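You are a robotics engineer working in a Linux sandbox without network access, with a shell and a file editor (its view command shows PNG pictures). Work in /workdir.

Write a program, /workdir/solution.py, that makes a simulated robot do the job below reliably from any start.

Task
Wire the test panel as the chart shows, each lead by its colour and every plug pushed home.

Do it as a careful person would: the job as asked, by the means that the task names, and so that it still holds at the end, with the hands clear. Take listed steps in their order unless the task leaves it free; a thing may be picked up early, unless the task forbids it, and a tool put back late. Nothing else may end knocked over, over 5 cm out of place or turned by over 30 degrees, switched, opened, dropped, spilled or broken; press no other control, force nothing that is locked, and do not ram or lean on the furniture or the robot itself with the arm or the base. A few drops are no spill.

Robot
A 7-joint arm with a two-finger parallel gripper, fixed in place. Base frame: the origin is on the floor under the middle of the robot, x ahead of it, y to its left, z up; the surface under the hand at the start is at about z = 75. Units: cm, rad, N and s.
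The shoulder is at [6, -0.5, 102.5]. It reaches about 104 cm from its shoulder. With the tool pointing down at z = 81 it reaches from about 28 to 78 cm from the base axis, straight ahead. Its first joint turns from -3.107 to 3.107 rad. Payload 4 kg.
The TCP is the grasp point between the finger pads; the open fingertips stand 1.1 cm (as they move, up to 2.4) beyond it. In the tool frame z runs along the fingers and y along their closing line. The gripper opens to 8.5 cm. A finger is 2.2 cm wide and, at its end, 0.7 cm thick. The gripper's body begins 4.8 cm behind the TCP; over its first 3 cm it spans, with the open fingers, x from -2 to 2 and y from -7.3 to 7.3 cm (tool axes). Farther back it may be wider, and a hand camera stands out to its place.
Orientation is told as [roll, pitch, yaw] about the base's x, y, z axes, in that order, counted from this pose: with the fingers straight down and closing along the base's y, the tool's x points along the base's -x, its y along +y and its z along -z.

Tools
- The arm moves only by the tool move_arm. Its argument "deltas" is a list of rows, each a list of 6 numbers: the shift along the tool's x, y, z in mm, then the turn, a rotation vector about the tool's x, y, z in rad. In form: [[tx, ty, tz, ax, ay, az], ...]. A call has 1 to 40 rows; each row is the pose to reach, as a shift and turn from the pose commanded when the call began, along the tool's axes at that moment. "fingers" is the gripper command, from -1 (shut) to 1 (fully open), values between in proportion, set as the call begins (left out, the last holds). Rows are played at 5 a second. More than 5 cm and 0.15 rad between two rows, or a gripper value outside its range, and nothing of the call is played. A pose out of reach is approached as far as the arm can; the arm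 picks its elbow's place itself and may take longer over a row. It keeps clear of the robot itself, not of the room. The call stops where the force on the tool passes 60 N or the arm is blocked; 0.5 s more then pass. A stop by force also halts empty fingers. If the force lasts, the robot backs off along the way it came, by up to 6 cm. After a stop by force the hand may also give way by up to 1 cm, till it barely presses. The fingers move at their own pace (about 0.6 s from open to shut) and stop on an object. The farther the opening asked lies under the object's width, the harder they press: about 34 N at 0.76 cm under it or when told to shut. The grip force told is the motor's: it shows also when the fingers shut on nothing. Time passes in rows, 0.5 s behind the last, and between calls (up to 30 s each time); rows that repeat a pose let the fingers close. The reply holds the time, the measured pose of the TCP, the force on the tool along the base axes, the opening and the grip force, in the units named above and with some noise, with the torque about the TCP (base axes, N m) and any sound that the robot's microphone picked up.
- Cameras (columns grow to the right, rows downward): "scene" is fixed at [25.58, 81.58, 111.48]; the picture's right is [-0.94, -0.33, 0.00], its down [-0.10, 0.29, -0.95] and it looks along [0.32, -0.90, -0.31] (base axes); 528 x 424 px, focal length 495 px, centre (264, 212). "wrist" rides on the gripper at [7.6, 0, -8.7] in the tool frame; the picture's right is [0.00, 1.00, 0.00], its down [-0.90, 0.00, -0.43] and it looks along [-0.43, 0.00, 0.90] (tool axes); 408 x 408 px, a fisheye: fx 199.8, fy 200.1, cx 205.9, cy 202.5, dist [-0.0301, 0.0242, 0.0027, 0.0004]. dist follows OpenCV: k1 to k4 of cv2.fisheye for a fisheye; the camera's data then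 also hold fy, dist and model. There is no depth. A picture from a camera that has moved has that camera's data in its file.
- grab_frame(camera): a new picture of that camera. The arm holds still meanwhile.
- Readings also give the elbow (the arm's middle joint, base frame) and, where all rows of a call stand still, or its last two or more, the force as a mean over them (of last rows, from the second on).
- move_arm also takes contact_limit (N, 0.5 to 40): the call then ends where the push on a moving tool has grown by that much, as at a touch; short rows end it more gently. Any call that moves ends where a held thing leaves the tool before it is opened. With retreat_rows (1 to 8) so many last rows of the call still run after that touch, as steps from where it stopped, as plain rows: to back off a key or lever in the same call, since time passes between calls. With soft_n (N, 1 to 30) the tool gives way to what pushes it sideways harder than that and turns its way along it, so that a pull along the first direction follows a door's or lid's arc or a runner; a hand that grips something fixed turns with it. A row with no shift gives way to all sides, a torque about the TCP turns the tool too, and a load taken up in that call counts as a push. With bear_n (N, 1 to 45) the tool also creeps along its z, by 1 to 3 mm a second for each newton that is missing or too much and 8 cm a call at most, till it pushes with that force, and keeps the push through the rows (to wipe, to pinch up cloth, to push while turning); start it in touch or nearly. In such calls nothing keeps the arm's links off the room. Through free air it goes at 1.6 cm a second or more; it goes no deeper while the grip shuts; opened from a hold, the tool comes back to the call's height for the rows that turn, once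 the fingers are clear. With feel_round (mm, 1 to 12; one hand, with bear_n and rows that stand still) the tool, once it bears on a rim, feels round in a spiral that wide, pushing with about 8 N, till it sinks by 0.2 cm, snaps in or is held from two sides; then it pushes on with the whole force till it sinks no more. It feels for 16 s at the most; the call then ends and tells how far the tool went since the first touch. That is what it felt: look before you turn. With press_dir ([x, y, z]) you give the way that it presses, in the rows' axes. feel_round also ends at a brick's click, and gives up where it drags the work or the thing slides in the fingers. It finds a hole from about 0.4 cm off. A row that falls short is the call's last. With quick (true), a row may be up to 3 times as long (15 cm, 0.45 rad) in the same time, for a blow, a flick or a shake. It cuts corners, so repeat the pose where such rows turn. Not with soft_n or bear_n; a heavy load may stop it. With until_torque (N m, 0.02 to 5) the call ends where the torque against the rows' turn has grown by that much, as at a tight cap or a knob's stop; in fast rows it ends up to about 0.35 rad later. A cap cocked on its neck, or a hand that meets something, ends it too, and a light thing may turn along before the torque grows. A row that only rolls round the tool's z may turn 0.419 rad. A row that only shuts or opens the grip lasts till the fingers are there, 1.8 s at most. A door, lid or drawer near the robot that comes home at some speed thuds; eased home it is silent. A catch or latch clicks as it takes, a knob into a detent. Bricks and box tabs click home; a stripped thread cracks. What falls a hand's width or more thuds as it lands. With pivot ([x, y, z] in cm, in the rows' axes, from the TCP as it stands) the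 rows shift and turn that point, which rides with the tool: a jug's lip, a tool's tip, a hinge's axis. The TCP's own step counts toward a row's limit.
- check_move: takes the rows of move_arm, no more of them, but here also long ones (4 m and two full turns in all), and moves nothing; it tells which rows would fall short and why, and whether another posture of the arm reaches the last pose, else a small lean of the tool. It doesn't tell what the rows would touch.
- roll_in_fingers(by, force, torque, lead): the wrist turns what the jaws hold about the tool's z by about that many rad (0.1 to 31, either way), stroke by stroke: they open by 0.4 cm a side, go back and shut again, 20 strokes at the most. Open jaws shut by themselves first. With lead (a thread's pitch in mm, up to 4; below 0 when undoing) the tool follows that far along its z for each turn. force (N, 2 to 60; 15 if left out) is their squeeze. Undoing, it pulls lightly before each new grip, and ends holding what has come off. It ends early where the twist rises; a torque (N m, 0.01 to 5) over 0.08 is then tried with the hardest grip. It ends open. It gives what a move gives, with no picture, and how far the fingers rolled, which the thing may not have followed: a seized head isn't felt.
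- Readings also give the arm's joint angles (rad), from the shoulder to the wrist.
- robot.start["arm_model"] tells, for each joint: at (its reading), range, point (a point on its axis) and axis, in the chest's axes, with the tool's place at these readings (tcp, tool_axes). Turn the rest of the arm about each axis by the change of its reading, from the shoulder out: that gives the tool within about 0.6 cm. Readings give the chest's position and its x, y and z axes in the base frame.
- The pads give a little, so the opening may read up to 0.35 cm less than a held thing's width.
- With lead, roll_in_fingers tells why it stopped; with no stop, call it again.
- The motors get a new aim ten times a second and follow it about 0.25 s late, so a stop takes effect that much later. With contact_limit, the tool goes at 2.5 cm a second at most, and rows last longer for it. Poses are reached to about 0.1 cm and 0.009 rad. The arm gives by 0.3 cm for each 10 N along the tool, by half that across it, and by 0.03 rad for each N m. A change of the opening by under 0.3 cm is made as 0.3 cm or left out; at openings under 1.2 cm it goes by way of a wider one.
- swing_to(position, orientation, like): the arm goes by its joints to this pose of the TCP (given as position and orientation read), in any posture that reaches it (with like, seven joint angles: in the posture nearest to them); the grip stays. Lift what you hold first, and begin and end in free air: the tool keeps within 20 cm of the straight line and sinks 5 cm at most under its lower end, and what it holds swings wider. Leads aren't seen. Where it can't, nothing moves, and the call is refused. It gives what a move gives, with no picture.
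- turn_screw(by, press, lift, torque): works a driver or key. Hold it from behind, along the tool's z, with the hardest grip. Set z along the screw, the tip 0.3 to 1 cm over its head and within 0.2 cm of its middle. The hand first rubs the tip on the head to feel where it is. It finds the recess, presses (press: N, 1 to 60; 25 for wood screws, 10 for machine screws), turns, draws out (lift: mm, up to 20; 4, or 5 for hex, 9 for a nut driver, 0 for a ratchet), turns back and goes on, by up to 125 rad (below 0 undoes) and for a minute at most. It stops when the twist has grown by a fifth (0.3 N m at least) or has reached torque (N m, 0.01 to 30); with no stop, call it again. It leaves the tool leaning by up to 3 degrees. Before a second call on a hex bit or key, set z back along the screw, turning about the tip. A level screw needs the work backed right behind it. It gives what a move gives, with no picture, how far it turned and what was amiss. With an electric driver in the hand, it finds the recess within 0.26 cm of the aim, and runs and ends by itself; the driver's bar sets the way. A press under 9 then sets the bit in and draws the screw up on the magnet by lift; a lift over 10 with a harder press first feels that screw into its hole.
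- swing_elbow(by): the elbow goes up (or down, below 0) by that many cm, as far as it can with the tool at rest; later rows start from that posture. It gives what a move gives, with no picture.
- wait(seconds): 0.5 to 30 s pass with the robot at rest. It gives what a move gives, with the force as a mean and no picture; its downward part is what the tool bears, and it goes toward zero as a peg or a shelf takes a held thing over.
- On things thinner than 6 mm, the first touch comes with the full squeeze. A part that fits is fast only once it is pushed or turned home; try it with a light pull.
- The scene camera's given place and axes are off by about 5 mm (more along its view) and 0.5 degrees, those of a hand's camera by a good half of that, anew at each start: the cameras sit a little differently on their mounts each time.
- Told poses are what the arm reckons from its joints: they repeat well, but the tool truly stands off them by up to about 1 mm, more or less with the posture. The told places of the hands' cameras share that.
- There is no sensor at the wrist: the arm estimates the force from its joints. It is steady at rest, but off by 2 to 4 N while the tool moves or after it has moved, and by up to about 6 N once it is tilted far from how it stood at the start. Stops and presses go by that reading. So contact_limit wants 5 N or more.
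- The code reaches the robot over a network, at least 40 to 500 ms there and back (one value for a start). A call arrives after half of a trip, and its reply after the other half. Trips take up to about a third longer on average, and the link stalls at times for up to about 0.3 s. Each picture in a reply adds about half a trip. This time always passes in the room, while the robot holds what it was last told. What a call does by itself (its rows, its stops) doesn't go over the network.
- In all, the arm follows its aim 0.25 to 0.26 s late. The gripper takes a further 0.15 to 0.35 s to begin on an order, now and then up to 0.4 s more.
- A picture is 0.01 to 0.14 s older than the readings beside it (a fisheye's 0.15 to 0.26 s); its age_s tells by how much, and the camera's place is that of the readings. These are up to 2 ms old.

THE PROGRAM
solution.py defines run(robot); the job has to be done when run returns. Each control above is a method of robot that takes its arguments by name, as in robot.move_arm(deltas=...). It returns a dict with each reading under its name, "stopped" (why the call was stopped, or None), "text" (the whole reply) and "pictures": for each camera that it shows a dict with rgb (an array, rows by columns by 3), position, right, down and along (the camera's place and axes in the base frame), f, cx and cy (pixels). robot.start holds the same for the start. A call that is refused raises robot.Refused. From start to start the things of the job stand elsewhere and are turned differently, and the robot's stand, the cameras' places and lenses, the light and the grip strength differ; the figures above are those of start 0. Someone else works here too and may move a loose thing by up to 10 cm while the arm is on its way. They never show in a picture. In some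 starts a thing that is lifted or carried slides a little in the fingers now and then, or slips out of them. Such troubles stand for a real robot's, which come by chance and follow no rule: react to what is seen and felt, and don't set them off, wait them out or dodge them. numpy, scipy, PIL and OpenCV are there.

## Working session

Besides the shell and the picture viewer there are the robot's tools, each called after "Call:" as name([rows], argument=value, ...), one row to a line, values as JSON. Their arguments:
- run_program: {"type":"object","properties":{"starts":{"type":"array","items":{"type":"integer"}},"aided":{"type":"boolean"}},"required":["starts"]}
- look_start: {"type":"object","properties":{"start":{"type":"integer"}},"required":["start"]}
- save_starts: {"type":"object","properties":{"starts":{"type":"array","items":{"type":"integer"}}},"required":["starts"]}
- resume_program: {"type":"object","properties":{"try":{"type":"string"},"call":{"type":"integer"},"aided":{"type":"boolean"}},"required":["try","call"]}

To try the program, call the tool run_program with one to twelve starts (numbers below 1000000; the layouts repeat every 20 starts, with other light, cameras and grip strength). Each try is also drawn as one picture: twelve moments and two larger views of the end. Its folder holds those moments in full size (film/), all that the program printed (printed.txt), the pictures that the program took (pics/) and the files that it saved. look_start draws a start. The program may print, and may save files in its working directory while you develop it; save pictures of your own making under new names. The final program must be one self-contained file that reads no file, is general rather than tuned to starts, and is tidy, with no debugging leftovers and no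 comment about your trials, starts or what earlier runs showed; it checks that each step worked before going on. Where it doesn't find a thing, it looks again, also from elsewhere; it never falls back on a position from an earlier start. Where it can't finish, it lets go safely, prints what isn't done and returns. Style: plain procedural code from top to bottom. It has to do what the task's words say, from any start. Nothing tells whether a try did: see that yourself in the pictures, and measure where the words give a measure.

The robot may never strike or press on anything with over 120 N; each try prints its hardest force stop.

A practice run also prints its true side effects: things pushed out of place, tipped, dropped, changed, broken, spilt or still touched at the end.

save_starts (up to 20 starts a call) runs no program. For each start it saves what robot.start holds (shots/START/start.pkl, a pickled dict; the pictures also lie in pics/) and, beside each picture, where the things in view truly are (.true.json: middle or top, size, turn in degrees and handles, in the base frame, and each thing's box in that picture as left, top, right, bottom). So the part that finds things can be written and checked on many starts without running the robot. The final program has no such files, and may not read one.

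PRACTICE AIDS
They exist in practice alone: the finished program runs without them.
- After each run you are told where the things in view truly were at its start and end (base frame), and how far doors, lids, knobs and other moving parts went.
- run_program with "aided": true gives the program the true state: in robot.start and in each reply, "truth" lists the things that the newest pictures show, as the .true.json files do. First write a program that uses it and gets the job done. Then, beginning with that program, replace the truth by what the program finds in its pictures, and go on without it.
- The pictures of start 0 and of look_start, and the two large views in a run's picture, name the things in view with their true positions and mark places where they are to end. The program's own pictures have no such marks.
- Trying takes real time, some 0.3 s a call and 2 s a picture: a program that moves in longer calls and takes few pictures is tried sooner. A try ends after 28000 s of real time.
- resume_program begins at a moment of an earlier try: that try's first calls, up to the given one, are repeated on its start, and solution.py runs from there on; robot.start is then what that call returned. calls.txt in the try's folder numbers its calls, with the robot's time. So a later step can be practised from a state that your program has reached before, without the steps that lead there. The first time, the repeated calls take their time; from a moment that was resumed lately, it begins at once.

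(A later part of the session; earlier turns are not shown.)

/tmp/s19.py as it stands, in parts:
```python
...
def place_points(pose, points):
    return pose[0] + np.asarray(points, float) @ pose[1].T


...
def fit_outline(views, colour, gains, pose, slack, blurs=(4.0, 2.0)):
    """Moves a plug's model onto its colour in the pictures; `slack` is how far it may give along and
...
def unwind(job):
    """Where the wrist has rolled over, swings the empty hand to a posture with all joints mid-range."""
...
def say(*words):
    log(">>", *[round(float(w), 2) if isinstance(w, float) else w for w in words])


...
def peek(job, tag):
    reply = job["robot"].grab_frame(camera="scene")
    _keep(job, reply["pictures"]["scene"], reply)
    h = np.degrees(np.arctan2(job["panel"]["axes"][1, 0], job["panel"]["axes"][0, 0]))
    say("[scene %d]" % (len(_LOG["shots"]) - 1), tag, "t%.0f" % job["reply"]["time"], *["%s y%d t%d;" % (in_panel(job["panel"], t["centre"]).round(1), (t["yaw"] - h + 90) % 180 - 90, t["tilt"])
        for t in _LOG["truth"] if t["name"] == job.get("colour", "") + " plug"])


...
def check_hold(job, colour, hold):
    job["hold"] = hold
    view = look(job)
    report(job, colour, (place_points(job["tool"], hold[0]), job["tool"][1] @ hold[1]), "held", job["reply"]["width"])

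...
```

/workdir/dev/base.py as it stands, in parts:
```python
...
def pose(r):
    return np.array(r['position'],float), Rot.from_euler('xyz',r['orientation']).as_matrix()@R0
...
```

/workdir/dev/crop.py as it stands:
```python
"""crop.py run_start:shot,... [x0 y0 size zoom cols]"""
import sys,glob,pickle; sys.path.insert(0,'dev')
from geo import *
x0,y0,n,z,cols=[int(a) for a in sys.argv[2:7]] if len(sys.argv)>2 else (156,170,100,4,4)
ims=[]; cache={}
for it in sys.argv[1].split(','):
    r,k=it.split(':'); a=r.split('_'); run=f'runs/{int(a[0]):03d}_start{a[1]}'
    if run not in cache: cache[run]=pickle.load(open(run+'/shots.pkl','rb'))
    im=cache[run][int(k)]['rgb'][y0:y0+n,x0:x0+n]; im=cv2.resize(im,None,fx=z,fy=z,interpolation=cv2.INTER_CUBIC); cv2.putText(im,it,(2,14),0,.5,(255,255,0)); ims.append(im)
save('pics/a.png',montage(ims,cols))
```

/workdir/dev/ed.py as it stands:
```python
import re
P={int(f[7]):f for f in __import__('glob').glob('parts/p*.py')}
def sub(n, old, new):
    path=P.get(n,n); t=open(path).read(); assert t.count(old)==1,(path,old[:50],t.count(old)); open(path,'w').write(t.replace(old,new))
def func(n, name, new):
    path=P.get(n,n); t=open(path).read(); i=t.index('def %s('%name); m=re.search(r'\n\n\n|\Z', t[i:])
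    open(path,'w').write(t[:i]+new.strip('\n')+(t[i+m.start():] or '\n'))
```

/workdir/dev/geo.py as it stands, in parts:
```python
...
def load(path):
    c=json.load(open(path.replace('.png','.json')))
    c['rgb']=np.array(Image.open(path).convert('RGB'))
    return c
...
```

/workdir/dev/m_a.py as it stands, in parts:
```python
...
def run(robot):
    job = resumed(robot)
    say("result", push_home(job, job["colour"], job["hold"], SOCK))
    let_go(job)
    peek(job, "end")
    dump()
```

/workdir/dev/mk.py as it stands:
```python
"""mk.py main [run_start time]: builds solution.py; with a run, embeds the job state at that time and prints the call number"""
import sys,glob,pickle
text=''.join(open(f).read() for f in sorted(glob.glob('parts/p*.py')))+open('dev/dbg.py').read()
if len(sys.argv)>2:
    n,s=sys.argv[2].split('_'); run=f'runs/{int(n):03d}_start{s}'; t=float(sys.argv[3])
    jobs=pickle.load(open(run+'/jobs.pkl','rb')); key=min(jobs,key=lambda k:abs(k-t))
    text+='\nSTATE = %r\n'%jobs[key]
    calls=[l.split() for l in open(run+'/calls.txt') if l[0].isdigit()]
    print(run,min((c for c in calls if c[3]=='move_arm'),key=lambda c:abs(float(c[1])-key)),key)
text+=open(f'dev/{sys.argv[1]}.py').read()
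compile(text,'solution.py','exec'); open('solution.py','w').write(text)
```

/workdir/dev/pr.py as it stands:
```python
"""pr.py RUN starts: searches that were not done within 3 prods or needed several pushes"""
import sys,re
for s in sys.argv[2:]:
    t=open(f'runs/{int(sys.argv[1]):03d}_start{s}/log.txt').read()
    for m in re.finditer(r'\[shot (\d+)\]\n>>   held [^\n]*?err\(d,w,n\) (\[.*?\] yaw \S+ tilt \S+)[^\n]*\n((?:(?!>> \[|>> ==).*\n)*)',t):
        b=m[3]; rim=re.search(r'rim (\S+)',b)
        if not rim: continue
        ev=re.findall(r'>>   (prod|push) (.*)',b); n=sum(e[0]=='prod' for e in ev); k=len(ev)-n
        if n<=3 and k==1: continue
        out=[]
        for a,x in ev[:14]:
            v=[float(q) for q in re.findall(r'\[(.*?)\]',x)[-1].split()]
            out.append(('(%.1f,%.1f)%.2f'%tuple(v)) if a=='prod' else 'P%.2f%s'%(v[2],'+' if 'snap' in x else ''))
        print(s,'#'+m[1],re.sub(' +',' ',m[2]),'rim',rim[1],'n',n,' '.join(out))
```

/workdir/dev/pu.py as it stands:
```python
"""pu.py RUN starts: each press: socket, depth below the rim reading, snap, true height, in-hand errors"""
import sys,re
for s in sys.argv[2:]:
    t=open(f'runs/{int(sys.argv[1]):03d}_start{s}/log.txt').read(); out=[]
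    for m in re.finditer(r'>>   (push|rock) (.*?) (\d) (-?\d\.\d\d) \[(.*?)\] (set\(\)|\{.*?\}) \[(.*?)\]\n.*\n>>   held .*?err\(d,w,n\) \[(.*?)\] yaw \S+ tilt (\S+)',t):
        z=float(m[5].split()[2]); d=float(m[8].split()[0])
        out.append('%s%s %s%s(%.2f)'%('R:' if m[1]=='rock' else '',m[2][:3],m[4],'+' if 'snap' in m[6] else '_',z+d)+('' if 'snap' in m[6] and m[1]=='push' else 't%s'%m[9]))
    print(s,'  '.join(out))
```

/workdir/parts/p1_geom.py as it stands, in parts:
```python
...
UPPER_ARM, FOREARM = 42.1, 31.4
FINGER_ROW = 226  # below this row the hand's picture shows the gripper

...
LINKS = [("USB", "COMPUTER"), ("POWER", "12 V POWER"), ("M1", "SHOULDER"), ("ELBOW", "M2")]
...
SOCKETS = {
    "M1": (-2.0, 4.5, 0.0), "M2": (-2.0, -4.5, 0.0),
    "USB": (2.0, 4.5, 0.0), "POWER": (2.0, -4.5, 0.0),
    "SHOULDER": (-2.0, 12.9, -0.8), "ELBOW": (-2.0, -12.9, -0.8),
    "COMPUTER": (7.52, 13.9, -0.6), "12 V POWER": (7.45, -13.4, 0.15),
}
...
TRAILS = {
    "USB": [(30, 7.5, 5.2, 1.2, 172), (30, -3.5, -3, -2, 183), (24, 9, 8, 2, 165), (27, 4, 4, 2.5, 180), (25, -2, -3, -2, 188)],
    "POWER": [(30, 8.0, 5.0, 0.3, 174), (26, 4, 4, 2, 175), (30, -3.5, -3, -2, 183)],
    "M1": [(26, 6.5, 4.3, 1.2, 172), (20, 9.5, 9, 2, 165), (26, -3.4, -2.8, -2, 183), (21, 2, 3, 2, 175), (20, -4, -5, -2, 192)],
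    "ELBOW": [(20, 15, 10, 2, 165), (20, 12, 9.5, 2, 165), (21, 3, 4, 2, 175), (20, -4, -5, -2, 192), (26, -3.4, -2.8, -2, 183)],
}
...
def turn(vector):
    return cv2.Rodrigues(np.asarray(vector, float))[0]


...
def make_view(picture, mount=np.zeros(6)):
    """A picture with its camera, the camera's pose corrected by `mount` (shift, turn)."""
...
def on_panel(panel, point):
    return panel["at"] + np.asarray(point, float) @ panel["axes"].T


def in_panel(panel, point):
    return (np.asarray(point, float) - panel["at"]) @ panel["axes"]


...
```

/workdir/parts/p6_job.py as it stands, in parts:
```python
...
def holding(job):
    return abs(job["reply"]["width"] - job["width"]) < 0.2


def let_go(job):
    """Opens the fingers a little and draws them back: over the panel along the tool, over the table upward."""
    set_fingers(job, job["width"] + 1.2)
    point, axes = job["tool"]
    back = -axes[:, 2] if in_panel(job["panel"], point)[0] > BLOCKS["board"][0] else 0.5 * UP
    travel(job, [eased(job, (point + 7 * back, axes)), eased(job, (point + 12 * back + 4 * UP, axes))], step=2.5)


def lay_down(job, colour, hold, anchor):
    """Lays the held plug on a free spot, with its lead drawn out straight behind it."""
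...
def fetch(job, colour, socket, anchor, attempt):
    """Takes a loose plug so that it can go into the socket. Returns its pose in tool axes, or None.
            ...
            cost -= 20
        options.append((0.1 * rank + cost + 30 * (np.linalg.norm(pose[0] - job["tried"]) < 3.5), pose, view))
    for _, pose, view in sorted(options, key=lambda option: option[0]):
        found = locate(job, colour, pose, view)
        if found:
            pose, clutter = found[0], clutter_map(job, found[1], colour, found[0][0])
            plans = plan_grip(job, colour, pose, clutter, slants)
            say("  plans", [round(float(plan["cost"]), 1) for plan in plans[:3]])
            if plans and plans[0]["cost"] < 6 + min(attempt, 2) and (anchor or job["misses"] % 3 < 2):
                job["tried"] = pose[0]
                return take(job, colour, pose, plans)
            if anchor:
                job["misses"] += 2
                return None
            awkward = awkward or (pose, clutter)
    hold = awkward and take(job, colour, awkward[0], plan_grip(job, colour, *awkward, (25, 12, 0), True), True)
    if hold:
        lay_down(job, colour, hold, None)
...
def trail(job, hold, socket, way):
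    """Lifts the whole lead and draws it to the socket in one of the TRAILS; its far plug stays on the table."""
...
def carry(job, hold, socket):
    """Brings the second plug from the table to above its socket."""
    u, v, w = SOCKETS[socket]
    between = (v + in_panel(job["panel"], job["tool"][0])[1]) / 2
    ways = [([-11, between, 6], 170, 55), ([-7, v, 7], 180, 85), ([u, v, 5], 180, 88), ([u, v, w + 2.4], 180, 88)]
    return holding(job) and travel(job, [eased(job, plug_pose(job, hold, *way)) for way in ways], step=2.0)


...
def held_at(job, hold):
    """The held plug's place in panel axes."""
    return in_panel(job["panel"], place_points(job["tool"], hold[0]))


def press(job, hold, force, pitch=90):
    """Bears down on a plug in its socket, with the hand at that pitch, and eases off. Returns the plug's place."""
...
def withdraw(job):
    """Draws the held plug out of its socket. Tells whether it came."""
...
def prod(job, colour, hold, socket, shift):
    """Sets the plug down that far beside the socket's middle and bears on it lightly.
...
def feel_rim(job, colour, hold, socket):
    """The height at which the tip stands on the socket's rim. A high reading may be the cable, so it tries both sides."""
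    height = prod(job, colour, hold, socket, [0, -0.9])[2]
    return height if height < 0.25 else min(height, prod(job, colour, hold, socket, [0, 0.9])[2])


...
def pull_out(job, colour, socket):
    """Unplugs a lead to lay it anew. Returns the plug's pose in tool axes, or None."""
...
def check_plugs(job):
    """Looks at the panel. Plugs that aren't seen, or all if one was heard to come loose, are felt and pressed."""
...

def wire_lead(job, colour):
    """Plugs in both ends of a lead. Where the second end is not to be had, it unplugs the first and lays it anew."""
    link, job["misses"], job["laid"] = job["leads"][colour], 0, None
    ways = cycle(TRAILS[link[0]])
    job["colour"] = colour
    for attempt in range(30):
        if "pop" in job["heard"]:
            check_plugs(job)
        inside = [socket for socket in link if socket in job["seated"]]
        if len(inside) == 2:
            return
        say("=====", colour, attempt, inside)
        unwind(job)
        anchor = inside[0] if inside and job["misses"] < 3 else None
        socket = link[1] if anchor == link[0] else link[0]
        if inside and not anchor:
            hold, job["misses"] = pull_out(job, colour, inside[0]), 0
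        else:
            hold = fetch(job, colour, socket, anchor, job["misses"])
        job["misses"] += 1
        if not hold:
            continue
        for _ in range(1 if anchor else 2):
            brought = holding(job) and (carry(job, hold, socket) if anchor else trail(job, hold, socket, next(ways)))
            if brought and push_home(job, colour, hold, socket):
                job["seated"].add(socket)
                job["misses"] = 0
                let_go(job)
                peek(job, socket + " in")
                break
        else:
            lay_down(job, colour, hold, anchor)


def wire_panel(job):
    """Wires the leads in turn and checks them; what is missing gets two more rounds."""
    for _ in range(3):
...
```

```bash
cd /workdir && python3 - <<'E'
import sys; sys.path.insert(0,'dev')
from ed import *
func(6,'push_home','''
def seat(job, colour, hold, socket, rim):
    """Presses a plug whose tip is in the hole, harder and askew if it jams. Returns its height, counted from `rim`."""
    job["heard"].discard("snap")
    for force, pitch in ((22, 90), (25, 94), (25, 86), (28, 92)):
        height = press(job, hold, force, pitch)[2] - SOCKETS[socket][2] - rim
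        say("  push" if pitch == 90 else "  rock", socket, 0, "%.2f" % height, held_at(job, hold) - SOCKETS[socket], job["heard"], job["reply"]["contact_force"] @ job["panel"]["axes"])
        check_hold(job, colour, hold)
        if "snap" in job["heard"] or height < 0.2:
            break
    return height


def push_home(job, colour, hold, socket):
    """Prods for the hole, always at the likeliest place, and pushes the plug in.

    Tells whether it clicked and sank by the length of its tip. It gives up where the plug sinks without a click,
    as on its own cable, or where the rim seems too low, as when the plug has slid in the fingers.
    """
    check_hold(job, colour, hold)
    shifts = np.mgrid[-0.7:0.71:0.04, -0.6:0.61:0.04].reshape(2, -1).T

    def catch(spots):
        return np.exp(-(((spots[..., None, :] - shifts) / 0.11) ** 4).sum(-1))

    chance, reach = np.exp(-0.5 * ((shifts / [0.2, 0.14]) ** 2).sum(1)), catch(shifts)
    for _ in range(3):
        rim = feel_rim(job, colour, hold, socket)
        say("  rim", rim)
        for _ in range(9):
            if rim < -0.45 or not holding(job):
                check_hold(job, colour, hold)
                return False
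            shift = shifts[(reach @ chance).argmax()]
            tip = prod(job, colour, hold, socket, shift)
            say("  prod", shift, tip)
            chance *= (1 - 0.9 * catch(tip[:2])) * (1 - 0.3 * catch(shift))
            if tip[2] < rim - 0.27:
                height = seat(job, colour, hold, socket, rim)
                if "snap" in job["heard"] and -0.45 < height < 0.1:
                    return True
                if not withdraw(job) or height < 0.2:
                    return False
                break
    check_hold(job, colour, hold)
    return False
''')
sub(6,'''            if plans and plans[0]["cost"] < 6 + min(attempt, 2) and (anchor or job["misses"] % 3 < 2):
''','''            handy = pose[1][:2, 0] @ job["panel"]["axes"][:2, 0] < -0.5 * np.linalg.norm(pose[1][:2, 0]) if anchor else attempt % 3 < 2
            if handy and plans and plans[0]["cost"] < 6 + min(attempt, 2):
''')
func(6,'wire_lead','''
def wire_lead(job, colour):
    """Plugs in both ends of a lead. Where the second end is not to be had, it unplugs the first and lays it anew."""
    link, job["misses"], job["laid"] = job["leads"][colour], 0, None
    ways, relay = cycle(TRAILS[link[0]]), cycle((False, False, True))
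    job["colour"] = colour
    for attempt in range(20):
        if "pop" in job["heard"]:
            check_plugs(job)
        inside = [socket for socket in link if socket in job["seated"]]
        if len(inside) == 2 or job["reply"]["time"] > PATIENCE:
            return
        say("=====", colour, attempt, inside)
        unwind(job)
        anchor = inside[0] if inside and job["misses"] < 3 else None
        socket = link[1] if anchor == link[0] else link[0]
        tries = 1 if anchor else 2
        if inside and not anchor:
            hold, job["misses"] = pull_out(job, colour, inside[0]), 0
            tries = 0 if hold and next(relay) else tries
        else:
            hold = fetch(job, colour, socket, anchor, job["misses"])
        job["misses"] += 1
        if not hold:
            continue
        for _ in range(tries):
            brought = holding(job) and (carry(job, hold, socket) if anchor else trail(job, hold, socket, next(ways)))
            if brought and push_home(job, colour, hold, socket):
                job["seated"].add(socket)
                job["misses"] = 0
                let_go(job)
                peek(job, socket + " in")
                break
        else:
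            lay_down(job, colour, hold, anchor)
''')
sub(1,'FINGER_ROW = 226','PATIENCE = 2000.0  # seconds after which no new attempt is begun\nFINGER_ROW = 226')
E
python3 dev/mk.py main3
```

```text
(no output)
```

Call:
run_program(starts=[13,19,18,2,4,5,14,1], aided=true)

```text
start 13: the program ran to its end; ended at 666 s after 286 calls; force stops 0; side effects: none; picture: runs/045_start13/film.png
truly, at the start (base frame, cm): blue lead middle [45.3, -4.1, 75.4]; blue plug middle [44.9, 10.7, 75.6], turned 2.0 degrees; blue plug middle [45.8, -18.9, 75.6], turned 2.0 degrees; yellow lead middle [37.3, 24.9, 75.4]; yellow plug middle [40.3, 39.4, 75.6], turned -12.0 degrees; yellow plug middle [34.1, 10.4, 75.6], turned -12.0 degrees; white lead middle [56.1, -2.9, 75.3]; white plug middle [57.2, 11.7, 75.4], turned -4.0 degrees; white plug middle [55.2, -17.6, 75.4], turned -4.0 degrees; red lead middle [56.8, 36.0, 75.3]; red plug middle [59.0, 50.5, 75.5], turned -9.0 degrees; red plug middle [54.4, 21.5, 75.5], turned -9.0 degrees
truly, at the end (base frame, cm): blue lead middle [67.4, 25.8, 84.7]; blue plug middle [64.6, 21.3, 80.7], turned 90.0 degrees; blue plug middle [64.6, 29.7, 79.9], turned 91.0 degrees; yellow lead middle [67.9, 6.6, 83.6]; yellow plug middle [64.5, 12.3, 80.7], turned -90.0 degrees; yellow plug middle [64.6, 3.9, 79.8], turned -91.0 degrees; white lead middle [74.0, 24.1, 84.8]; white plug middle [74.1, 30.7, 80.3], turned -90.0 degrees; white plug middle [68.6, 21.3, 80.9], turned -91.0 degrees; red lead middle [71.9, 9.5, 83.6]; red plug middle [68.6, 12.3, 80.8], turned 89.0 degrees; red plug middle [74.1, 3.4, 80.8], turned 89.0 degrees; wiring chart middle [89.0, 9.2, 88.3], turned -93.0 degrees
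All four leads are plugged in.

start 19: the program ran to its end; ended at 675 s after 284 calls; force stops 0; side effects: none; picture: runs/045_start19/film.png
truly, at the start (base frame, cm): blue lead middle [7.2, -42.8, 75.4]; blue plug middle [21.9, -41.2, 75.6], turned -83.0 degrees; blue plug middle [-7.6, -44.6, 75.6], turned -83.0 degrees; yellow lead middle [41.6, -44.8, 75.4]; yellow plug middle [56.4, -43.7, 75.6], turned -86.0 degrees; yellow plug middle [26.7, -45.7, 75.6], turned -86.0 degrees; white lead middle [-0.8, -52.2, 75.3]; white plug middle [13.7, -49.9, 75.4], turned -81.0 degrees; white plug middle [-15.2, -54.6, 75.4], turned -81.0 degrees; red lead middle [40.8, -51.2, 75.3]; red plug middle [55.4, -52.5, 75.5], turned -95.0 degrees; red plug middle [26.2, -49.7, 75.5], turned -95.0 degrees
truly, at the end (base frame, cm): blue lead middle [30.7, -62.4, 84.8]; blue plug middle [34.7, -59.6, 79.9], turned -179.0 degrees; blue plug middle [26.3, -59.6, 80.7], turned 179.0 degrees; yellow lead middle [11.6, -63.0, 83.7]; yellow plug middle [17.3, -59.6, 80.7], turned -180.0 degrees; yellow plug middle [8.9, -59.6, 79.8], turned -180.0 degrees; white lead middle [28.9, -69.0, 84.6]; white plug middle [26.3, -63.6, 80.9], turned 0.0 degrees; white plug middle [35.7, -69.1, 80.2], turned 0.0 degrees; red lead middle [14.4, -66.8, 83.6]; red plug middle [17.3, -63.6, 80.8], turned 0.0 degrees; red plug middle [8.4, -69.1, 80.8], turned 0.0 degrees; wiring chart middle [20.8, -84.6, 88.3], turned 177.0 degrees
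All four leads are plugged in.

start 18: the program ran to its end; ended at 882 s after 414 calls; force stops 0; side effects: none; picture: runs/045_start18/film.png
truly, at the start (base frame, cm): blue lead middle [12.3, -39.1, 75.4]; blue plug middle [26.4, -34.4, 75.6], turned -68.0 degrees; blue plug middle [-2.2, -41.9, 75.6], turned -85.0 degrees; yellow lead middle [29.2, -38.6, 75.4]; yellow plug middle [44.0, -40.1, 75.6], turned -93.0 degrees; yellow plug middle [14.4, -36.8, 75.8], turned -96.0 degrees; white lead middle [5.4, -45.6, 75.3]; white plug middle [20.0, -44.8, 75.4], turned -86.0 degrees; white plug middle [-9.3, -46.7, 75.4], turned -86.0 degrees; red lead middle [38.4, -51.6, 75.3]; red plug middle [53.0, -53.3, 75.5], turned -97.0 degrees; red plug middle [23.8, -49.8, 75.5], turned -97.0 degrees
truly, at the end (base frame, cm): blue lead middle [30.3, -62.4, 84.8]; blue plug middle [26.2, -59.6, 80.6], turned 0.0 degrees; blue plug middle [34.7, -59.6, 79.9], turned 0.0 degrees; yellow lead middle [11.4, -62.7, 83.1]; yellow plug middle [17.2, -59.6, 80.6], turned 180.0 degrees; yellow plug middle [8.8, -59.6, 79.9], turned 180.0 degrees; white lead middle [29.1, -69.1, 85.1]; white plug middle [35.7, -69.1, 80.3], turned -180.0 degrees; white plug middle [26.3, -63.6, 80.9], turned 179.0 degrees; red lead middle [14.7, -69.4, 85.1]; red plug middle [8.4, -69.1, 80.8], turned 89.0 degrees; red plug middle [17.3, -63.7, 80.8], turned -180.0 degrees; wiring chart middle [21.6, -83.8, 88.3], turned 178.0 degrees
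All four leads are plugged in.

start 2: the program ran to its end; ended at 630 s after 302 calls; force stops 0; side effects: none; picture: runs/045_start2/film.png
truly, at the start (base frame, cm): blue lead middle [46.3, -6.4, 75.4]; blue plug middle [46.3, 8.5, 75.6], turned 0.0 degrees; blue plug middle [46.5, -21.2, 75.6], turned 0.0 degrees; yellow lead middle [42.6, 27.2, 75.4]; yellow plug middle [48.8, 40.7, 75.6], turned -25.0 degrees; yellow plug middle [36.2, 13.7, 75.6], turned -25.0 degrees; white lead middle [57.5, -8.3, 75.3]; white plug middle [58.4, 6.3, 75.4], turned -3.0 degrees; white plug middle [56.6, -23.0, 75.4], turned -4.0 degrees; red lead middle [56.9, 27.2, 75.3]; red plug middle [59.4, 41.6, 75.5], turned -10.0 degrees; red plug middle [54.2, 12.7, 75.5], turned -10.0 degrees
truly, at the end (base frame, cm): blue lead middle [68.3, 19.2, 85.1]; blue plug middle [64.6, 16.2, 80.6], turned 90.0 degrees; blue plug middle [64.6, 24.6, 79.8], turned 89.0 degrees; yellow lead middle [68.0, 1.3, 83.7]; yellow plug middle [64.6, 7.2, 80.6], turned -90.0 degrees; yellow plug middle [64.6, -1.2, 79.9], turned -90.0 degrees; white lead middle [74.0, 19.1, 84.7]; white plug middle [74.1, 25.7, 80.2], turned -90.0 degrees; white plug middle [68.6, 16.3, 80.8], turned -91.0 degrees; red lead middle [74.4, 4.8, 85.2]; red plug middle [74.1, -1.6, 80.8], turned 180.0 degrees; red plug middle [68.7, 7.3, 80.8], turned -90.0 degrees; wiring chart middle [89.9, 12.7, 88.3], turned -91.0 degrees
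All four leads are plugged in.

start 4: the program ran to its end; ended at 684 s after 294 calls; force stops 0; side effects: none; picture: runs/045_start4/film.png
truly, at the start (base frame, cm): blue lead middle [40.5, 0.6, 75.4]; blue plug middle [45.6, 14.5, 75.6], turned -28.0 degrees; blue plug middle [37.0, -13.8, 75.6], turned -14.0 degrees; yellow lead middle [44.9, 17.4, 75.3]; yellow plug middle [47.7, 31.9, 75.6], turned -11.0 degrees; yellow plug middle [41.9, 2.8, 75.6], turned -12.0 degrees; white lead middle [53.8, -7.7, 75.3]; white plug middle [54.6, 6.9, 75.4], turned -3.0 degrees; white plug middle [53.1, -22.3, 75.4], turned -3.0 degrees; red lead middle [57.5, 24.4, 75.3]; red plug middle [57.0, 39.0, 75.5], turned 2.0 degrees; red plug middle [57.9, 9.7, 75.5], turned 2.0 degrees
truly, at the end (base frame, cm): blue lead middle [67.6, 15.8, 84.6]; blue plug middle [64.6, 11.3, 80.7], turned 91.0 degrees; blue plug middle [64.6, 19.7, 79.8], turned 91.0 degrees; yellow lead middle [67.9, -3.6, 83.9]; yellow plug middle [64.5, 2.3, 80.7], turned -90.0 degrees; yellow plug middle [64.6, -6.1, 79.9], turned -90.0 degrees; white lead middle [74.1, 14.0, 84.8]; white plug middle [74.1, 20.7, 80.2], turned -90.0 degrees; white plug middle [68.6, 11.3, 80.8], turned -91.0 degrees; red lead middle [71.9, -0.5, 83.6]; red plug middle [68.6, 2.3, 80.8], turned 90.0 degrees; red plug middle [74.1, -6.6, 80.8], turned 90.0 degrees; wiring chart middle [89.3, 8.1, 88.3], turned -89.0 degrees
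All four leads are plugged in.

start 5: the program ran to its end; ended at 931 s after 409 calls; force stops 0; side effects: none; picture: runs/045_start5/film.png
truly, at the start (base frame, cm): blue lead middle [10.1, -48.5, 75.5]; blue plug middle [24.0, -44.1, 75.6], turned -80.0 degrees; blue plug middle [-2.9, -55.6, 75.6], turned -58.0 degrees; yellow lead middle [46.8, -52.6, 75.4]; yellow plug middle [61.6, -52.9, 75.6], turned -91.0 degrees; yellow plug middle [31.9, -52.2, 75.6], turned -91.0 degrees; white lead middle [10.2, -49.0, 75.3]; white plug middle [24.5, -52.0, 75.4], turned -98.0 degrees; white plug middle [-4.4, -47.1, 75.4], turned -90.0 degrees; red lead middle [45.9, -43.5, 75.3]; red plug middle [59.4, -49.2, 75.5], turned -113.0 degrees; red plug middle [32.4, -37.7, 75.5], turned -113.0 degrees
truly, at the end (base frame, cm): blue lead middle [35.5, -62.3, 83.8]; blue plug middle [31.2, -59.6, 80.6], turned 0.0 degrees; blue plug middle [39.6, -59.6, 79.8], turned -1.0 degrees; yellow lead middle [19.1, -61.5, 87.8]; yellow plug middle [13.8, -59.6, 79.9], turned 0.0 degrees; yellow plug middle [22.2, -59.6, 80.6], turned -179.0 degrees; white lead middle [34.1, -69.1, 84.7]; white plug middle [40.7, -69.1, 80.3], turned 180.0 degrees; white plug middle [31.3, -63.6, 80.9], turned 179.0 degrees; red lead middle [19.7, -66.1, 83.6]; red plug middle [13.3, -69.1, 80.8], turned -89.0 degrees; red plug middle [22.3, -63.6, 80.8], turned 180.0 degrees; wiring chart middle [28.8, -84.4, 88.3], turned 177.0 degrees
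All four leads are plugged in.

start 14: the program ran to its end; ended at 666 s after 310 calls; force stops 0; side effects: none; picture: runs/045_start14/film.png
truly, at the start (base frame, cm): blue lead middle [45.9, 8.3, 75.4]; blue plug middle [44.4, 23.1, 75.6], turned 6.0 degrees; blue plug middle [47.5, -6.4, 75.6], turned 6.0 degrees; yellow lead middle [55.5, 43.0, 75.4]; yellow plug middle [59.9, 57.2, 75.6], turned -17.0 degrees; yellow plug middle [50.9, 28.8, 75.6], turned -17.0 degrees; white lead middle [57.6, 6.9, 75.3]; white plug middle [55.7, 21.4, 75.4], turned 8.0 degrees; white plug middle [59.7, -7.6, 75.4], turned 8.0 degrees; red lead middle [50.3, 46.4, 75.3]; red plug middle [55.3, 60.2, 75.5], turned -20.0 degrees; red plug middle [45.1, 32.7, 75.5], turned -20.0 degrees
truly, at the end (base frame, cm): blue lead middle [67.5, 35.2, 83.6]; blue plug middle [64.6, 31.3, 80.6], turned 90.0 degrees; blue plug middle [64.6, 39.7, 79.8], turned 90.0 degrees; yellow lead middle [67.9, 16.4, 84.0]; yellow plug middle [64.6, 22.3, 80.7], turned -91.0 degrees; yellow plug middle [64.6, 13.9, 79.8], turned -91.0 degrees; white lead middle [73.9, 34.0, 84.6]; white plug middle [68.6, 31.3, 80.8], turned 90.0 degrees; white plug middle [74.1, 40.7, 80.2], turned 90.0 degrees; red lead middle [71.2, 19.8, 83.7]; red plug middle [68.6, 22.3, 80.8], turned 90.0 degrees; red plug middle [74.1, 13.4, 80.8], turned 180.0 degrees; wiring chart middle [90.0, 24.5, 88.3], turned -91.0 degrees
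All four leads are plugged in.

start 1: the program ran to its end; ended at 1103 s after 518 calls; force stops 0; side effects: none; picture: runs/045_start1/film.png
truly, at the start (base frame, cm): blue lead middle [43.1, 6.0, 75.4]; blue plug middle [48.4, 19.8, 75.6], turned -21.0 degrees; blue plug middle [37.5, -7.8, 75.6], turned -25.0 degrees; yellow lead middle [52.9, 35.2, 75.4]; yellow plug middle [47.7, 49.2, 75.6], turned 20.0 degrees; yellow plug middle [57.9, 21.3, 75.6], turned 20.0 degrees; white lead middle [61.8, 8.7, 75.3]; white plug middle [62.6, 23.3, 75.4], turned -3.0 degrees; white plug middle [61.2, -5.9, 75.4], turned -3.0 degrees; red lead middle [51.8, 26.6, 75.3]; red plug middle [53.4, 41.2, 75.5], turned -6.0 degrees; red plug middle [50.1, 12.0, 75.5], turned -9.0 degrees
truly, at the end (base frame, cm): blue lead middle [73.3, 25.5, 84.5]; blue plug middle [69.6, 21.3, 80.6], turned 90.0 degrees; blue plug middle [69.6, 29.7, 79.8], turned 90.0 degrees; yellow lead middle [73.0, 6.5, 83.5]; yellow plug middle [69.6, 12.3, 80.6], turned -90.0 degrees; yellow plug middle [69.6, 3.9, 79.8], turned -90.0 degrees; white lead middle [77.0, 24.6, 83.4]; white plug middle [79.1, 30.7, 80.2], turned -90.0 degrees; white plug middle [73.6, 21.3, 80.9], turned -91.0 degrees; red lead middle [79.3, 9.8, 85.5]; red plug middle [79.1, 3.4, 80.8], turned 180.0 degrees; red plug middle [73.6, 12.3, 80.8], turned -90.0 degrees; wiring chart middle [94.3, 17.7, 88.3], turned -89.0 degrees
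All four leads are plugged in.
```

```bash
cd /workdir; python3 dev/pu.py 45 13 19 18 2 4 5 14 1 | cut -c1-900; python3 dev/sm.py 45 13 19 18 2 4 5 14 1 | sed "s/-DOUBT{[^}]*}/-D/g" | cut -c1-700
```

```text
13 USB -0.05+(-0.02)  COM -0.00+(-0.01)  POW -0.05+(-0.06)  12  -0.04+(-0.21)  M1 -0.09+(-0.01)  SHO -0.12+(-0.12)  ELB -0.13+(-0.11)  M2 -0.09+(-0.01)
19 USB -0.02+(0.00)  COM -0.03+(0.00)  POW -0.04+(-0.04)  12  -0.01+(-0.20)  M1 -0.09+(0.00)  SHO -0.12+(0.00)  ELB -0.15+(-0.10)  M2 -0.14+(-0.10)
18 USB -0.03+(0.02)  COM -0.07+(0.02)  POW -0.04+(-0.03)  12  -0.07+(-0.18)  M1 -0.11+(-0.08)  SHO -0.11+(0.02)  ELB -0.12+(-0.08)  M2 -0.16+(-0.08)
2 USB -0.00+(-0.04)  COM -0.01+(-0.04)  POW -0.02+(-0.09)  12  -0.04+(-0.25)  M1 -0.10_(-0.14)t0.5  M1 -0.11+(-0.14)  SHO -0.09+(-0.14)  ELB -0.15+(-0.04)  M2 -0.13+(-0.14)
4 USB -0.02+(-0.01)  COM -0.03+(-0.01)  POW -0.04+(-0.06)  12  -0.05+(-0.21)  M1 -0.12+(-0.11)  SHO -0.12+(-0.11)  ELB -0.15+(-0.11)  M2 -0.12+(-0.01)
5 USB -0.05+(0.02)  COM -0.03+(0.02)  POW -0.04+(-0.03)  12  -0.06+(-0.19)  M1 -0.14+(-0.08)  M1 -0.14+(-0.08)  M1 -0.13_(-0.09)t-0.4  M1 -0.13+(-0.09)  SHO -0.12+(-0.09)  ELB -0.13+(0.01)  ELB -0.11+(0.01)  M2 -0.11+(-0.09)
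14 USB -0.01+(0.05)  COM -0.01+(0.06)  POW -0.04+(0.00)  12  -0.02+(-0.14)  M1 -0.10+(-0.04)  SHO -0.10+(-0.04)  ELB -0.08+(-0.04)  M2 -0.12+(0.05)
1 USB -0.04+(0.06)  COM -0.04+(0.07)  POW -0.05+(0.01)  12  -0.07+(-0.14)  M1 -0.12+(-0.04)  SHO -0.21+(-0.03)  ELB -0.14+(-0.04)  M2 -0.11+(-0.04)
13 
  WHI: #5a T30/7.5-IN; #15b (-13,9)r0p16h168-IN; 
  RED: #23a T30/8.0-IN; #32b (-13,1)r-2p21h167-IN; 
  BLU: #40a T26/6.5-IN; #50b (-17,9)r-1p0h179-IN; 
  YEL: #58a T20/15-IN; #68b (-12,0)r-2p4h140-d3-IN;
19 
  WHI: #5a d2-T30/7.5-IN; #15b (-12,10)r4p18h171-IN; 
  RED: #23a T30/8.0-IN; #32b (-14,1)r-1p21h166-IN; 
  BLU: #40a T26/6.5-IN; #50b (-17,8)r-8p12h172-IN; 
  YEL: #58a T20/15-IN; #67b (-12,-1)r-18p1h142-d4-IN;
18 
  WHI: #5a T30/7.5-IN; #15b (-12,9)r0p11h169-IN2; 
  RED: #23a T30/8.0-IN; #32b (-13,0)r-5p13h156-IN; 
  BLU: #40a T26/6.5-IN; #50b (-16,6)r-4p12h189-IN; 
  YEL: #58a T20/15-IN; #68b (-13,-3)r-1p4h151-FAIL27; #76b (-19,-12)r28p13h194-d2-IN;
2 
  WHI: #5a T30/7.5-IN; #15b (-12,9)r0p8h171-IN; 
  RED: #23a T30/8.0-IN; #32b (-13,0)r-4p12h151-IN; 
  BLU: #40a T26/6.5-T20/9.5-IN2!; #53b (-13,11)r-17p0h166-d4-IN; 
  YEL: #61a T20/15-IN; #71b (-13,-4)r-1p3h155-IN;
4 
  WHI: #5a T30/7.5-IN; #15b (-12,6)r0p10h189-IN2; 
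  RED: #23a T30/8.0-IN; #33b (-14,0)r0p22h172-IN; 
  BLU: #41a T26/6.5-IN; #51b (-16,9)r1p0h180-IN2; 
  YEL: #59a T20/15-IN; #69b (-13,-3)r-5p3h151-IN;
5 
  WHI: #5a T30/7.5-IN; #15b (-12,8)r0p11h174-IN2; 
  RED: #23a T30/8.0-IN; #33b (-14,2)r-7p27h174-IN; 
  BLU: #41a T26/6.5-IN; #51b (-14,11)r91p1h177-noplan; #54b PULL-T20/9.5-IN; #58b (-12,12)r90p22h177-noplan; #61b PULL-T26/-3.4-T21/2-IN2!; #68b (-16,6)r-5p12h189-IN; 
  YEL: #76a T20/15-IN; #85b (-8,-2)r-9p-21h7-nofit; #87b (-8,-2)r155p-43h10-nofit; #89b (-8,-2)r153p-41h12-nofit; #91b PULL-T20/12-IN; #95b (-12,-2)r1p24h188-IN;
14 
  WHI: #5a T30/7.5-IN; #15b (-13,10)r-1p14h166-IN7; 
  RED: #23a T30/8.0-IN; #32b (-14,3)r3p25h169-IN; 
  BLU: #40a T26/6.5-IN; #50b (-16,9)r1p0h180-d3-IN; 
  YEL: #58a d2-T20/15-IN; #67b (-13,-3)r-3p3h150-IN;
1 
  WHI: #5a d3-T30/7.5-T30/-3.5-FAIL54; #18a T24/9-IN2; #28b (-15,8)r2p23h158-IN; 
  RED: #36a T30/8.0-IN; #45b (-13,0)r-2p14h154-IN2; 
  BLU: #53a T26/6.5-IN; #63b (-16,11)r-1p11h168-IN2; 
  YEL: #71a T20/15-IN; #80b (-15,-5)r0p1h163-IN;
```

```bash
cd /workdir && cp -r parts parts_v45; grep -a -B4 -m1 "push M1" runs/045_start2/log.txt | cut -c1-150; python3 dev/pr.py 45 1 18 14 | cut -c1-420; grep -a ">>" runs/045_start1/log.txt | grep -av "prod\|rim" | sed -n 7,32p | cut -c1-150; python3 dev/crop.py 45_1:12,45_1:13,45_1:15,45_1:16,45_18:73,45_18:74,45_18:75,45_14:21 126 140 160 2 4
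```

```text
   t366.4 [-3.72  4.5   2.96] [ 0.   -0.67 -0.01] F [1.4, 1.5, -5.1] w 1.51 q [ 0.98  0.86  0.88  2.    1.07 -0.34  1.46] el 129.58 snap stopped in ro
>>   prod [-0.02  0.  ] [ 0.03 -0.01 -1.11]
   t371.4 [-3.92  4.49  2.81] [ 0.01 -0.72 -0.01] F [1.7, 1.4, 22.5] w 1.48 q [ 1.05  0.93  0.98  2.06  0.9  -0.46  1.56] el 127.09  
   t373.6 [-3.85  4.48  2.83] [ 0.  -0.7  0. ] F [3.8, 1.7, 3.0] w 1.48 q [ 1.03  0.91  0.95  2.04  0.96 -0.42  1.54] el 128.01  
>>   push M1 0 -0.10 [-0.01 -0.    0.02] set() [3.8  1.69 3.  ]
1 #13 [-0.32 -0.03 -0.05] yaw 0.2 tilt -3.1 rim 0.41 n 27 (-0.0,-0.0)0.39 (0.2,-0.1)0.33 (-0.2,0.0)0.33 (0.2,0.1)0.27 (0.1,-0.1)0.22 (-0.1,0.2)0.22 (-0.2,-0.1)0.20 (0.0,0.2)0.17 (0.3,0.1)0.15 (-0.2,0.2)0.13 (-0.2,-0.2)0.10 (-0.4,-0.0)0.08 (0.1,0.2)0.09 (-0.1,0.1)0.08
1 #16 [-0.18 0.12 -0.58] yaw 0.1 tilt -25.1 rim 0.02 n 27 (-0.1,-0.0)0.02 (0.0,0.0)0.04 (0.1,0.0)0.02 (-0.1,0.2)0.03 (0.0,-0.1)0.01 (-0.3,0.1)0.01 (0.1,0.1)0.01 (0.2,-0.1)0.00 (-0.3,-0.1)0.00 (0.2,0.1)-0.06 (-0.3,0.1)-0.05 (-0.2,-0.2)-0.04 (0.2,-0.1)-0.02 (-0.1,-0.3)-0.05
18 #74 [-0.18 0.13 0.13] yaw -3.9 tilt -20.0 rim 0.18 n 27 (0.1,0.0)0.13 (-0.1,0.1)0.15 (0.3,0.0)0.07 (-0.1,-0.2)0.14 (0.2,-0.1)0.11 (-0.3,-0.0)0.15 (0.1,0.1)0.10 (-0.1,0.2)0.14 (-0.3,0.1)0.14 (-0.1,-0.1)0.16 (0.2,-0.2)0.16 (0.6,-0.0)-0.06 (0.1,0.2)0.15 (-0.3,-0.3)0.16
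14 #21 [ 0.07 -0.11 -0.13] yaw 1.2 tilt -4.3 rim 0.01 n 7 (0.0,-0.0)-0.01 (-0.3,0.1)0.03 (0.2,-0.1)-0.18 (-0.0,0.1)0.03 (-0.2,-0.1)-0.01 (-0.0,0.2)0.02 (0.2,-0.1)-0.43 P0.60+
>> panel [71.61 16.77 79.39] 0.8240052 0.909258 36 0.12 [1.   1.05 1.17]
>> chart 154.28
>> ===== white 0 []
>> [shot 6]
>> [shot 7]
>>   spotted white 0.85 [-10.5  -24.    -3.97]
>>   spotted white 0.82 [-9.25  8.   -3.97]
>>   spotted white 0.29 [-35.07 -27.21  -3.97]
>>   spotted white 0.27 [-21.87   5.58  -3.97]
>> [shot 8]
>> [shot 9]
>>   faces [-10.4 -22.6  -4.1] rpy [  1.   4. -92.] err(d,w,n) [-0.02 -0.01 -0.11] yaw 1.0 tilt -3.8 [(2.4, 0, 0.92), (3.3, 37, 0.93), (3.8, 87, 0.97)
>>   plans [3.5, 3.5, 3.7]
>>   plan 3.47 open 4.1 slant 50 up 1.0 stretch 49.93
>> [shot 10]
>>   confirm 0.99 0.16 [-0.02 -0.05  0.62]
>>   gripped 1.63 short [-0.06 -0.05  0.09]
>> [shot 11]
>>   held [-10.4 -22.8   0.9] rpy [  0.  -0. -69.] err(d,w,n) [-0.33  0.   -0.03] yaw 4.0 tilt -0.1 1.63
>>   trail (30, 7.5, 5.2, 1.2, 172)
>> [scene 12] hang t76 [-21.4   9.3  -1.1] y52 t1; [-26.8  11.8  22.3] y79 t65;
>> [shot 13]
>>   held [2.1 4.7 3.7] rpy  err(d,w,n) [-0.32 -0.03 -0.05] yaw 0.2 tilt -3.1 1.6
>> [shot 14]
>>   held [2.2 4.6 2.3] rpy  err(d,w,n) [-0.2   0.02 -0.43] yaw -0.2 tilt -25.2 1.6
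>>   trail (30, -3.5, -3, -2, 183)
```

View /workdir/pics/a.png

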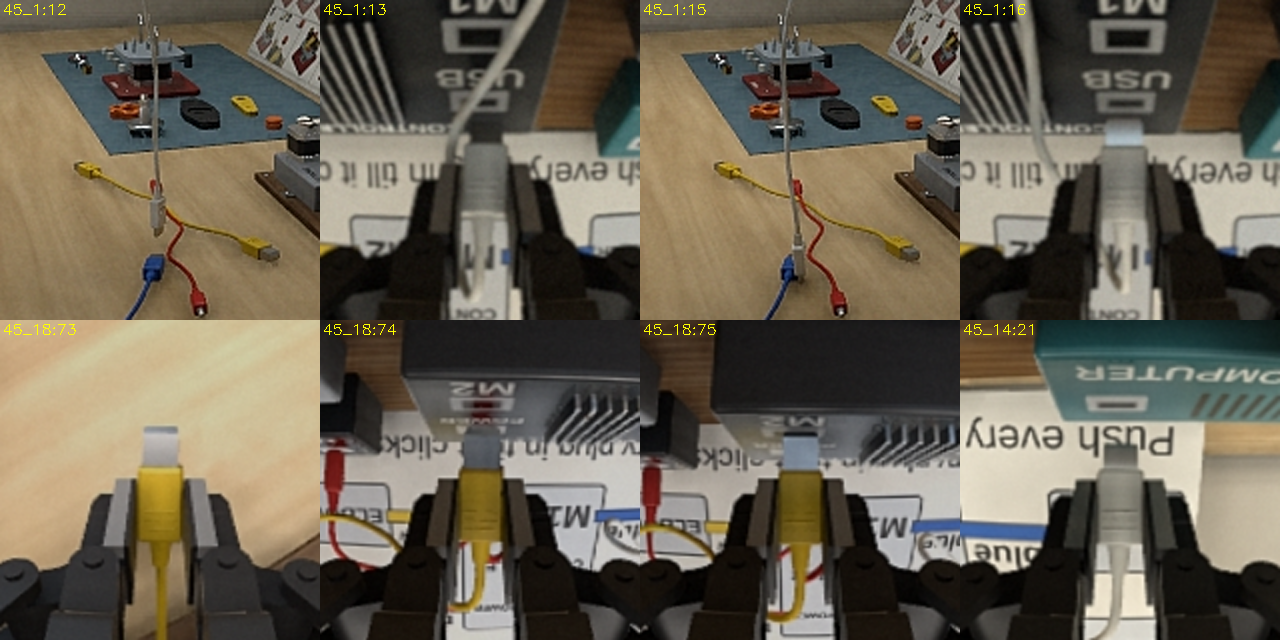

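```bash
cd /workdir && python3 - <<'E'
import sys; sys.path.insert(0,'dev')
from ed import *
sub(6,'''    job["heard"].discard("snap")
    for force, pitch''','''    for force, pitch''')
sub(6,'''catch(shifts)
    for _ in range(3):''','''catch(shifts)
    job["heard"].discard("snap")
    for _ in range(3):''')
E
cat > dev/t16.py <<'E'
import sys,glob,pickle
exec(''.join(open(f).read() for f in sorted(glob.glob('parts/p*.py'))))
np.set_printoptions(precision=2,suppress=True,linewidth=200)
from multiprocessing import Pool
COL=dict(zip(("white","red","blue","yellow"),LINKS))
def one(run):
    sh=pickle.load(open(run+'/shots.pkl','rb'))[-2:]
    views=[make_view(c,c['mount']) for c in sh]; panel=sh[0]['panel']; out=[]; tr=[]
    for colour,link in COL.items():
        for s in link:
            pose=(on_panel(panel,SOCKETS[s]),panel['axes']@turn([0,np.pi/2,0]))
            seen,match=fit_outline(views,colour,sh[0]['gains'],pose,[1,0.3,0.3,0.01,0.05,0.05],(2.0,1.4))
            out.append(in_panel(panel,place_points(seen,[-1.3,0,0]))[2]-SOCKETS[s][2]-1.3)
    return run,np.array(out)
runs=[r for r in sorted(sum([glob.glob(f'runs/{r}_*') for r in ('033','036','041','045')],[])) if not r.endswith('041_start18')]
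res=Pool(4).map(one,runs); A=np.array([r[1] for r in res]); med=np.median(A,0)
print('median',med)
for r,a in res: d=a-med; print(r[5:].ljust(12),d-np.median(d),'%.2f'%np.median(d))
E
nproc; time python3 dev/t16.py
```

```text
2
median [ 0.04 -0.32  0.23  0.15  0.16  0.11  0.16  0.32]
033_start0   [-0.7   0.18 -0.27 -0.1   0.11  0.04 -0.    0.  ] -0.01
033_start1   [-0.63 -0.   -0.15 -0.07  0.07  0.    0.07  0.12] -0.02
033_start12  [-0.04 -0.6  -0.32  0.1   0.01 -0.    0.    0.  ] -0.02
033_start15  [ 0.09 -1.01  0.32 -0.26 -0.02  0.02  0.05 -0.02] 0.03
033_start3   [ 0.06 -0.11  0.32 -0.12 -0.01 -0.02  0.07  0.01] -0.02
033_start6   [ 0.32  0.44 -0.2  -0.21  0.02  0.   -0.15 -0.  ] 0.07
033_start7   [-0.38  0.33  0.2  -0.14 -0.05 -0.    0.33  0.  ] 0.00
033_start9   [-0.27 -0.69  0.25 -0.23  0.01  0.03 -0.01  0.03] -0.01
036_start10  [ 0.05  0.04 -0.28  0.21 -0.06 -0.12  0.1  -0.04] 0.19
036_start11  [ 0.01 -0.03  0.05 -0.24 -0.01 -0.06  0.02  0.01] -0.03
036_start13  [-0.04  0.57  0.08  0.22 -0.01 -0.01  0.01 -0.04] -0.01
036_start16  [ 0.27  0.39  0.21 -0.35  0.05 -0.12 -0.05 -0.09] 0.15
036_start17  [ 0.17  0.32  0.02 -0.26 -0.07 -0.01 -0.02  0.01] -0.00
036_start18  [-0.05 -0.1  -0.28  0.09  0.05  0.03  0.03 -0.03] 0.00
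036_start19  [-0.24 -0.01  0.17  0.18  0.02 -0.03 -0.09  0.01] 0.01
036_start22  [-0.15 -0.1  -0.2   0.06  0.01 -0.01  0.08  0.02] -0.01
036_start24  [ 0.29  0.98 -0.06  0.01  0.09 -0.01 -0.01 -0.01] -0.01
036_start25  [-0.    0.    0.28 -0.28  0.02 -0.04  0.04 -0.01] -0.04
036_start34  [ 0.15  0.32 -0.21  0.01 -0.01  0.06 -0.07 -0.08] 0.01
036_start8   [-0.11  0.2  -0.01  0.15  0.01  0.03 -0.07 -0.04] -0.04
041_start10  [-0.01 -0.08 -0.25  0.13  0.01 -0.04  0.09  0.02] 0.05
041_start13  [ 0.05  0.24  0.21 -0.05 -0.21  1.32 -0.37 -0.28] 0.27
041_start16  [ 0.01 -0.68 -0.2   0.01  0.   -0.    0.02 -0.  ] -0.01
041_start17  [ 0.18 -0.29 -0.   -0.2  -0.02  0.    0.06  0.04] 0.00
041_start19  [ 0.1   0.21  0.34  0.34 -0.11 -0.14 -0.12 -0.1 ] 0.10
045_start1   [ 0.29  0.47 -0.23 -0.03 -0.02 -0.08  0.02  0.03] 0.00
045_start13  [-0.13  0.01  0.2   0.1  -0.01 -0.04 -0.07  0.01] -0.06
045_start14  [-0.27  0.33 -0.26  0.16 -0.04  0.03  0.01 -0.01] 0.04
045_start18  [-0.01 -0.55 -0.11 -0.11  0.06  0.06  0.05  0.01] -0.03
045_start19  [-0.   -0.38  0.22  0.25  0.   -0.03 -0.09  0.01] 0.05
045_start2   [ 0.05  0.15 -0.2   0.02 -0.06 -0.03  0.   -0.  ] 0.03
045_start4   [ 0.03 -0.54  0.01  0.13 -0.01  0.06 -0.12 -0.05] 0.01
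045_start5   [-0.14  0.68  0.2  -0.13 -0.01  0.01  0.08 -0.01] -0.06
real	0m14.566s
user	0m22.514s
sys	0m2.499s
```

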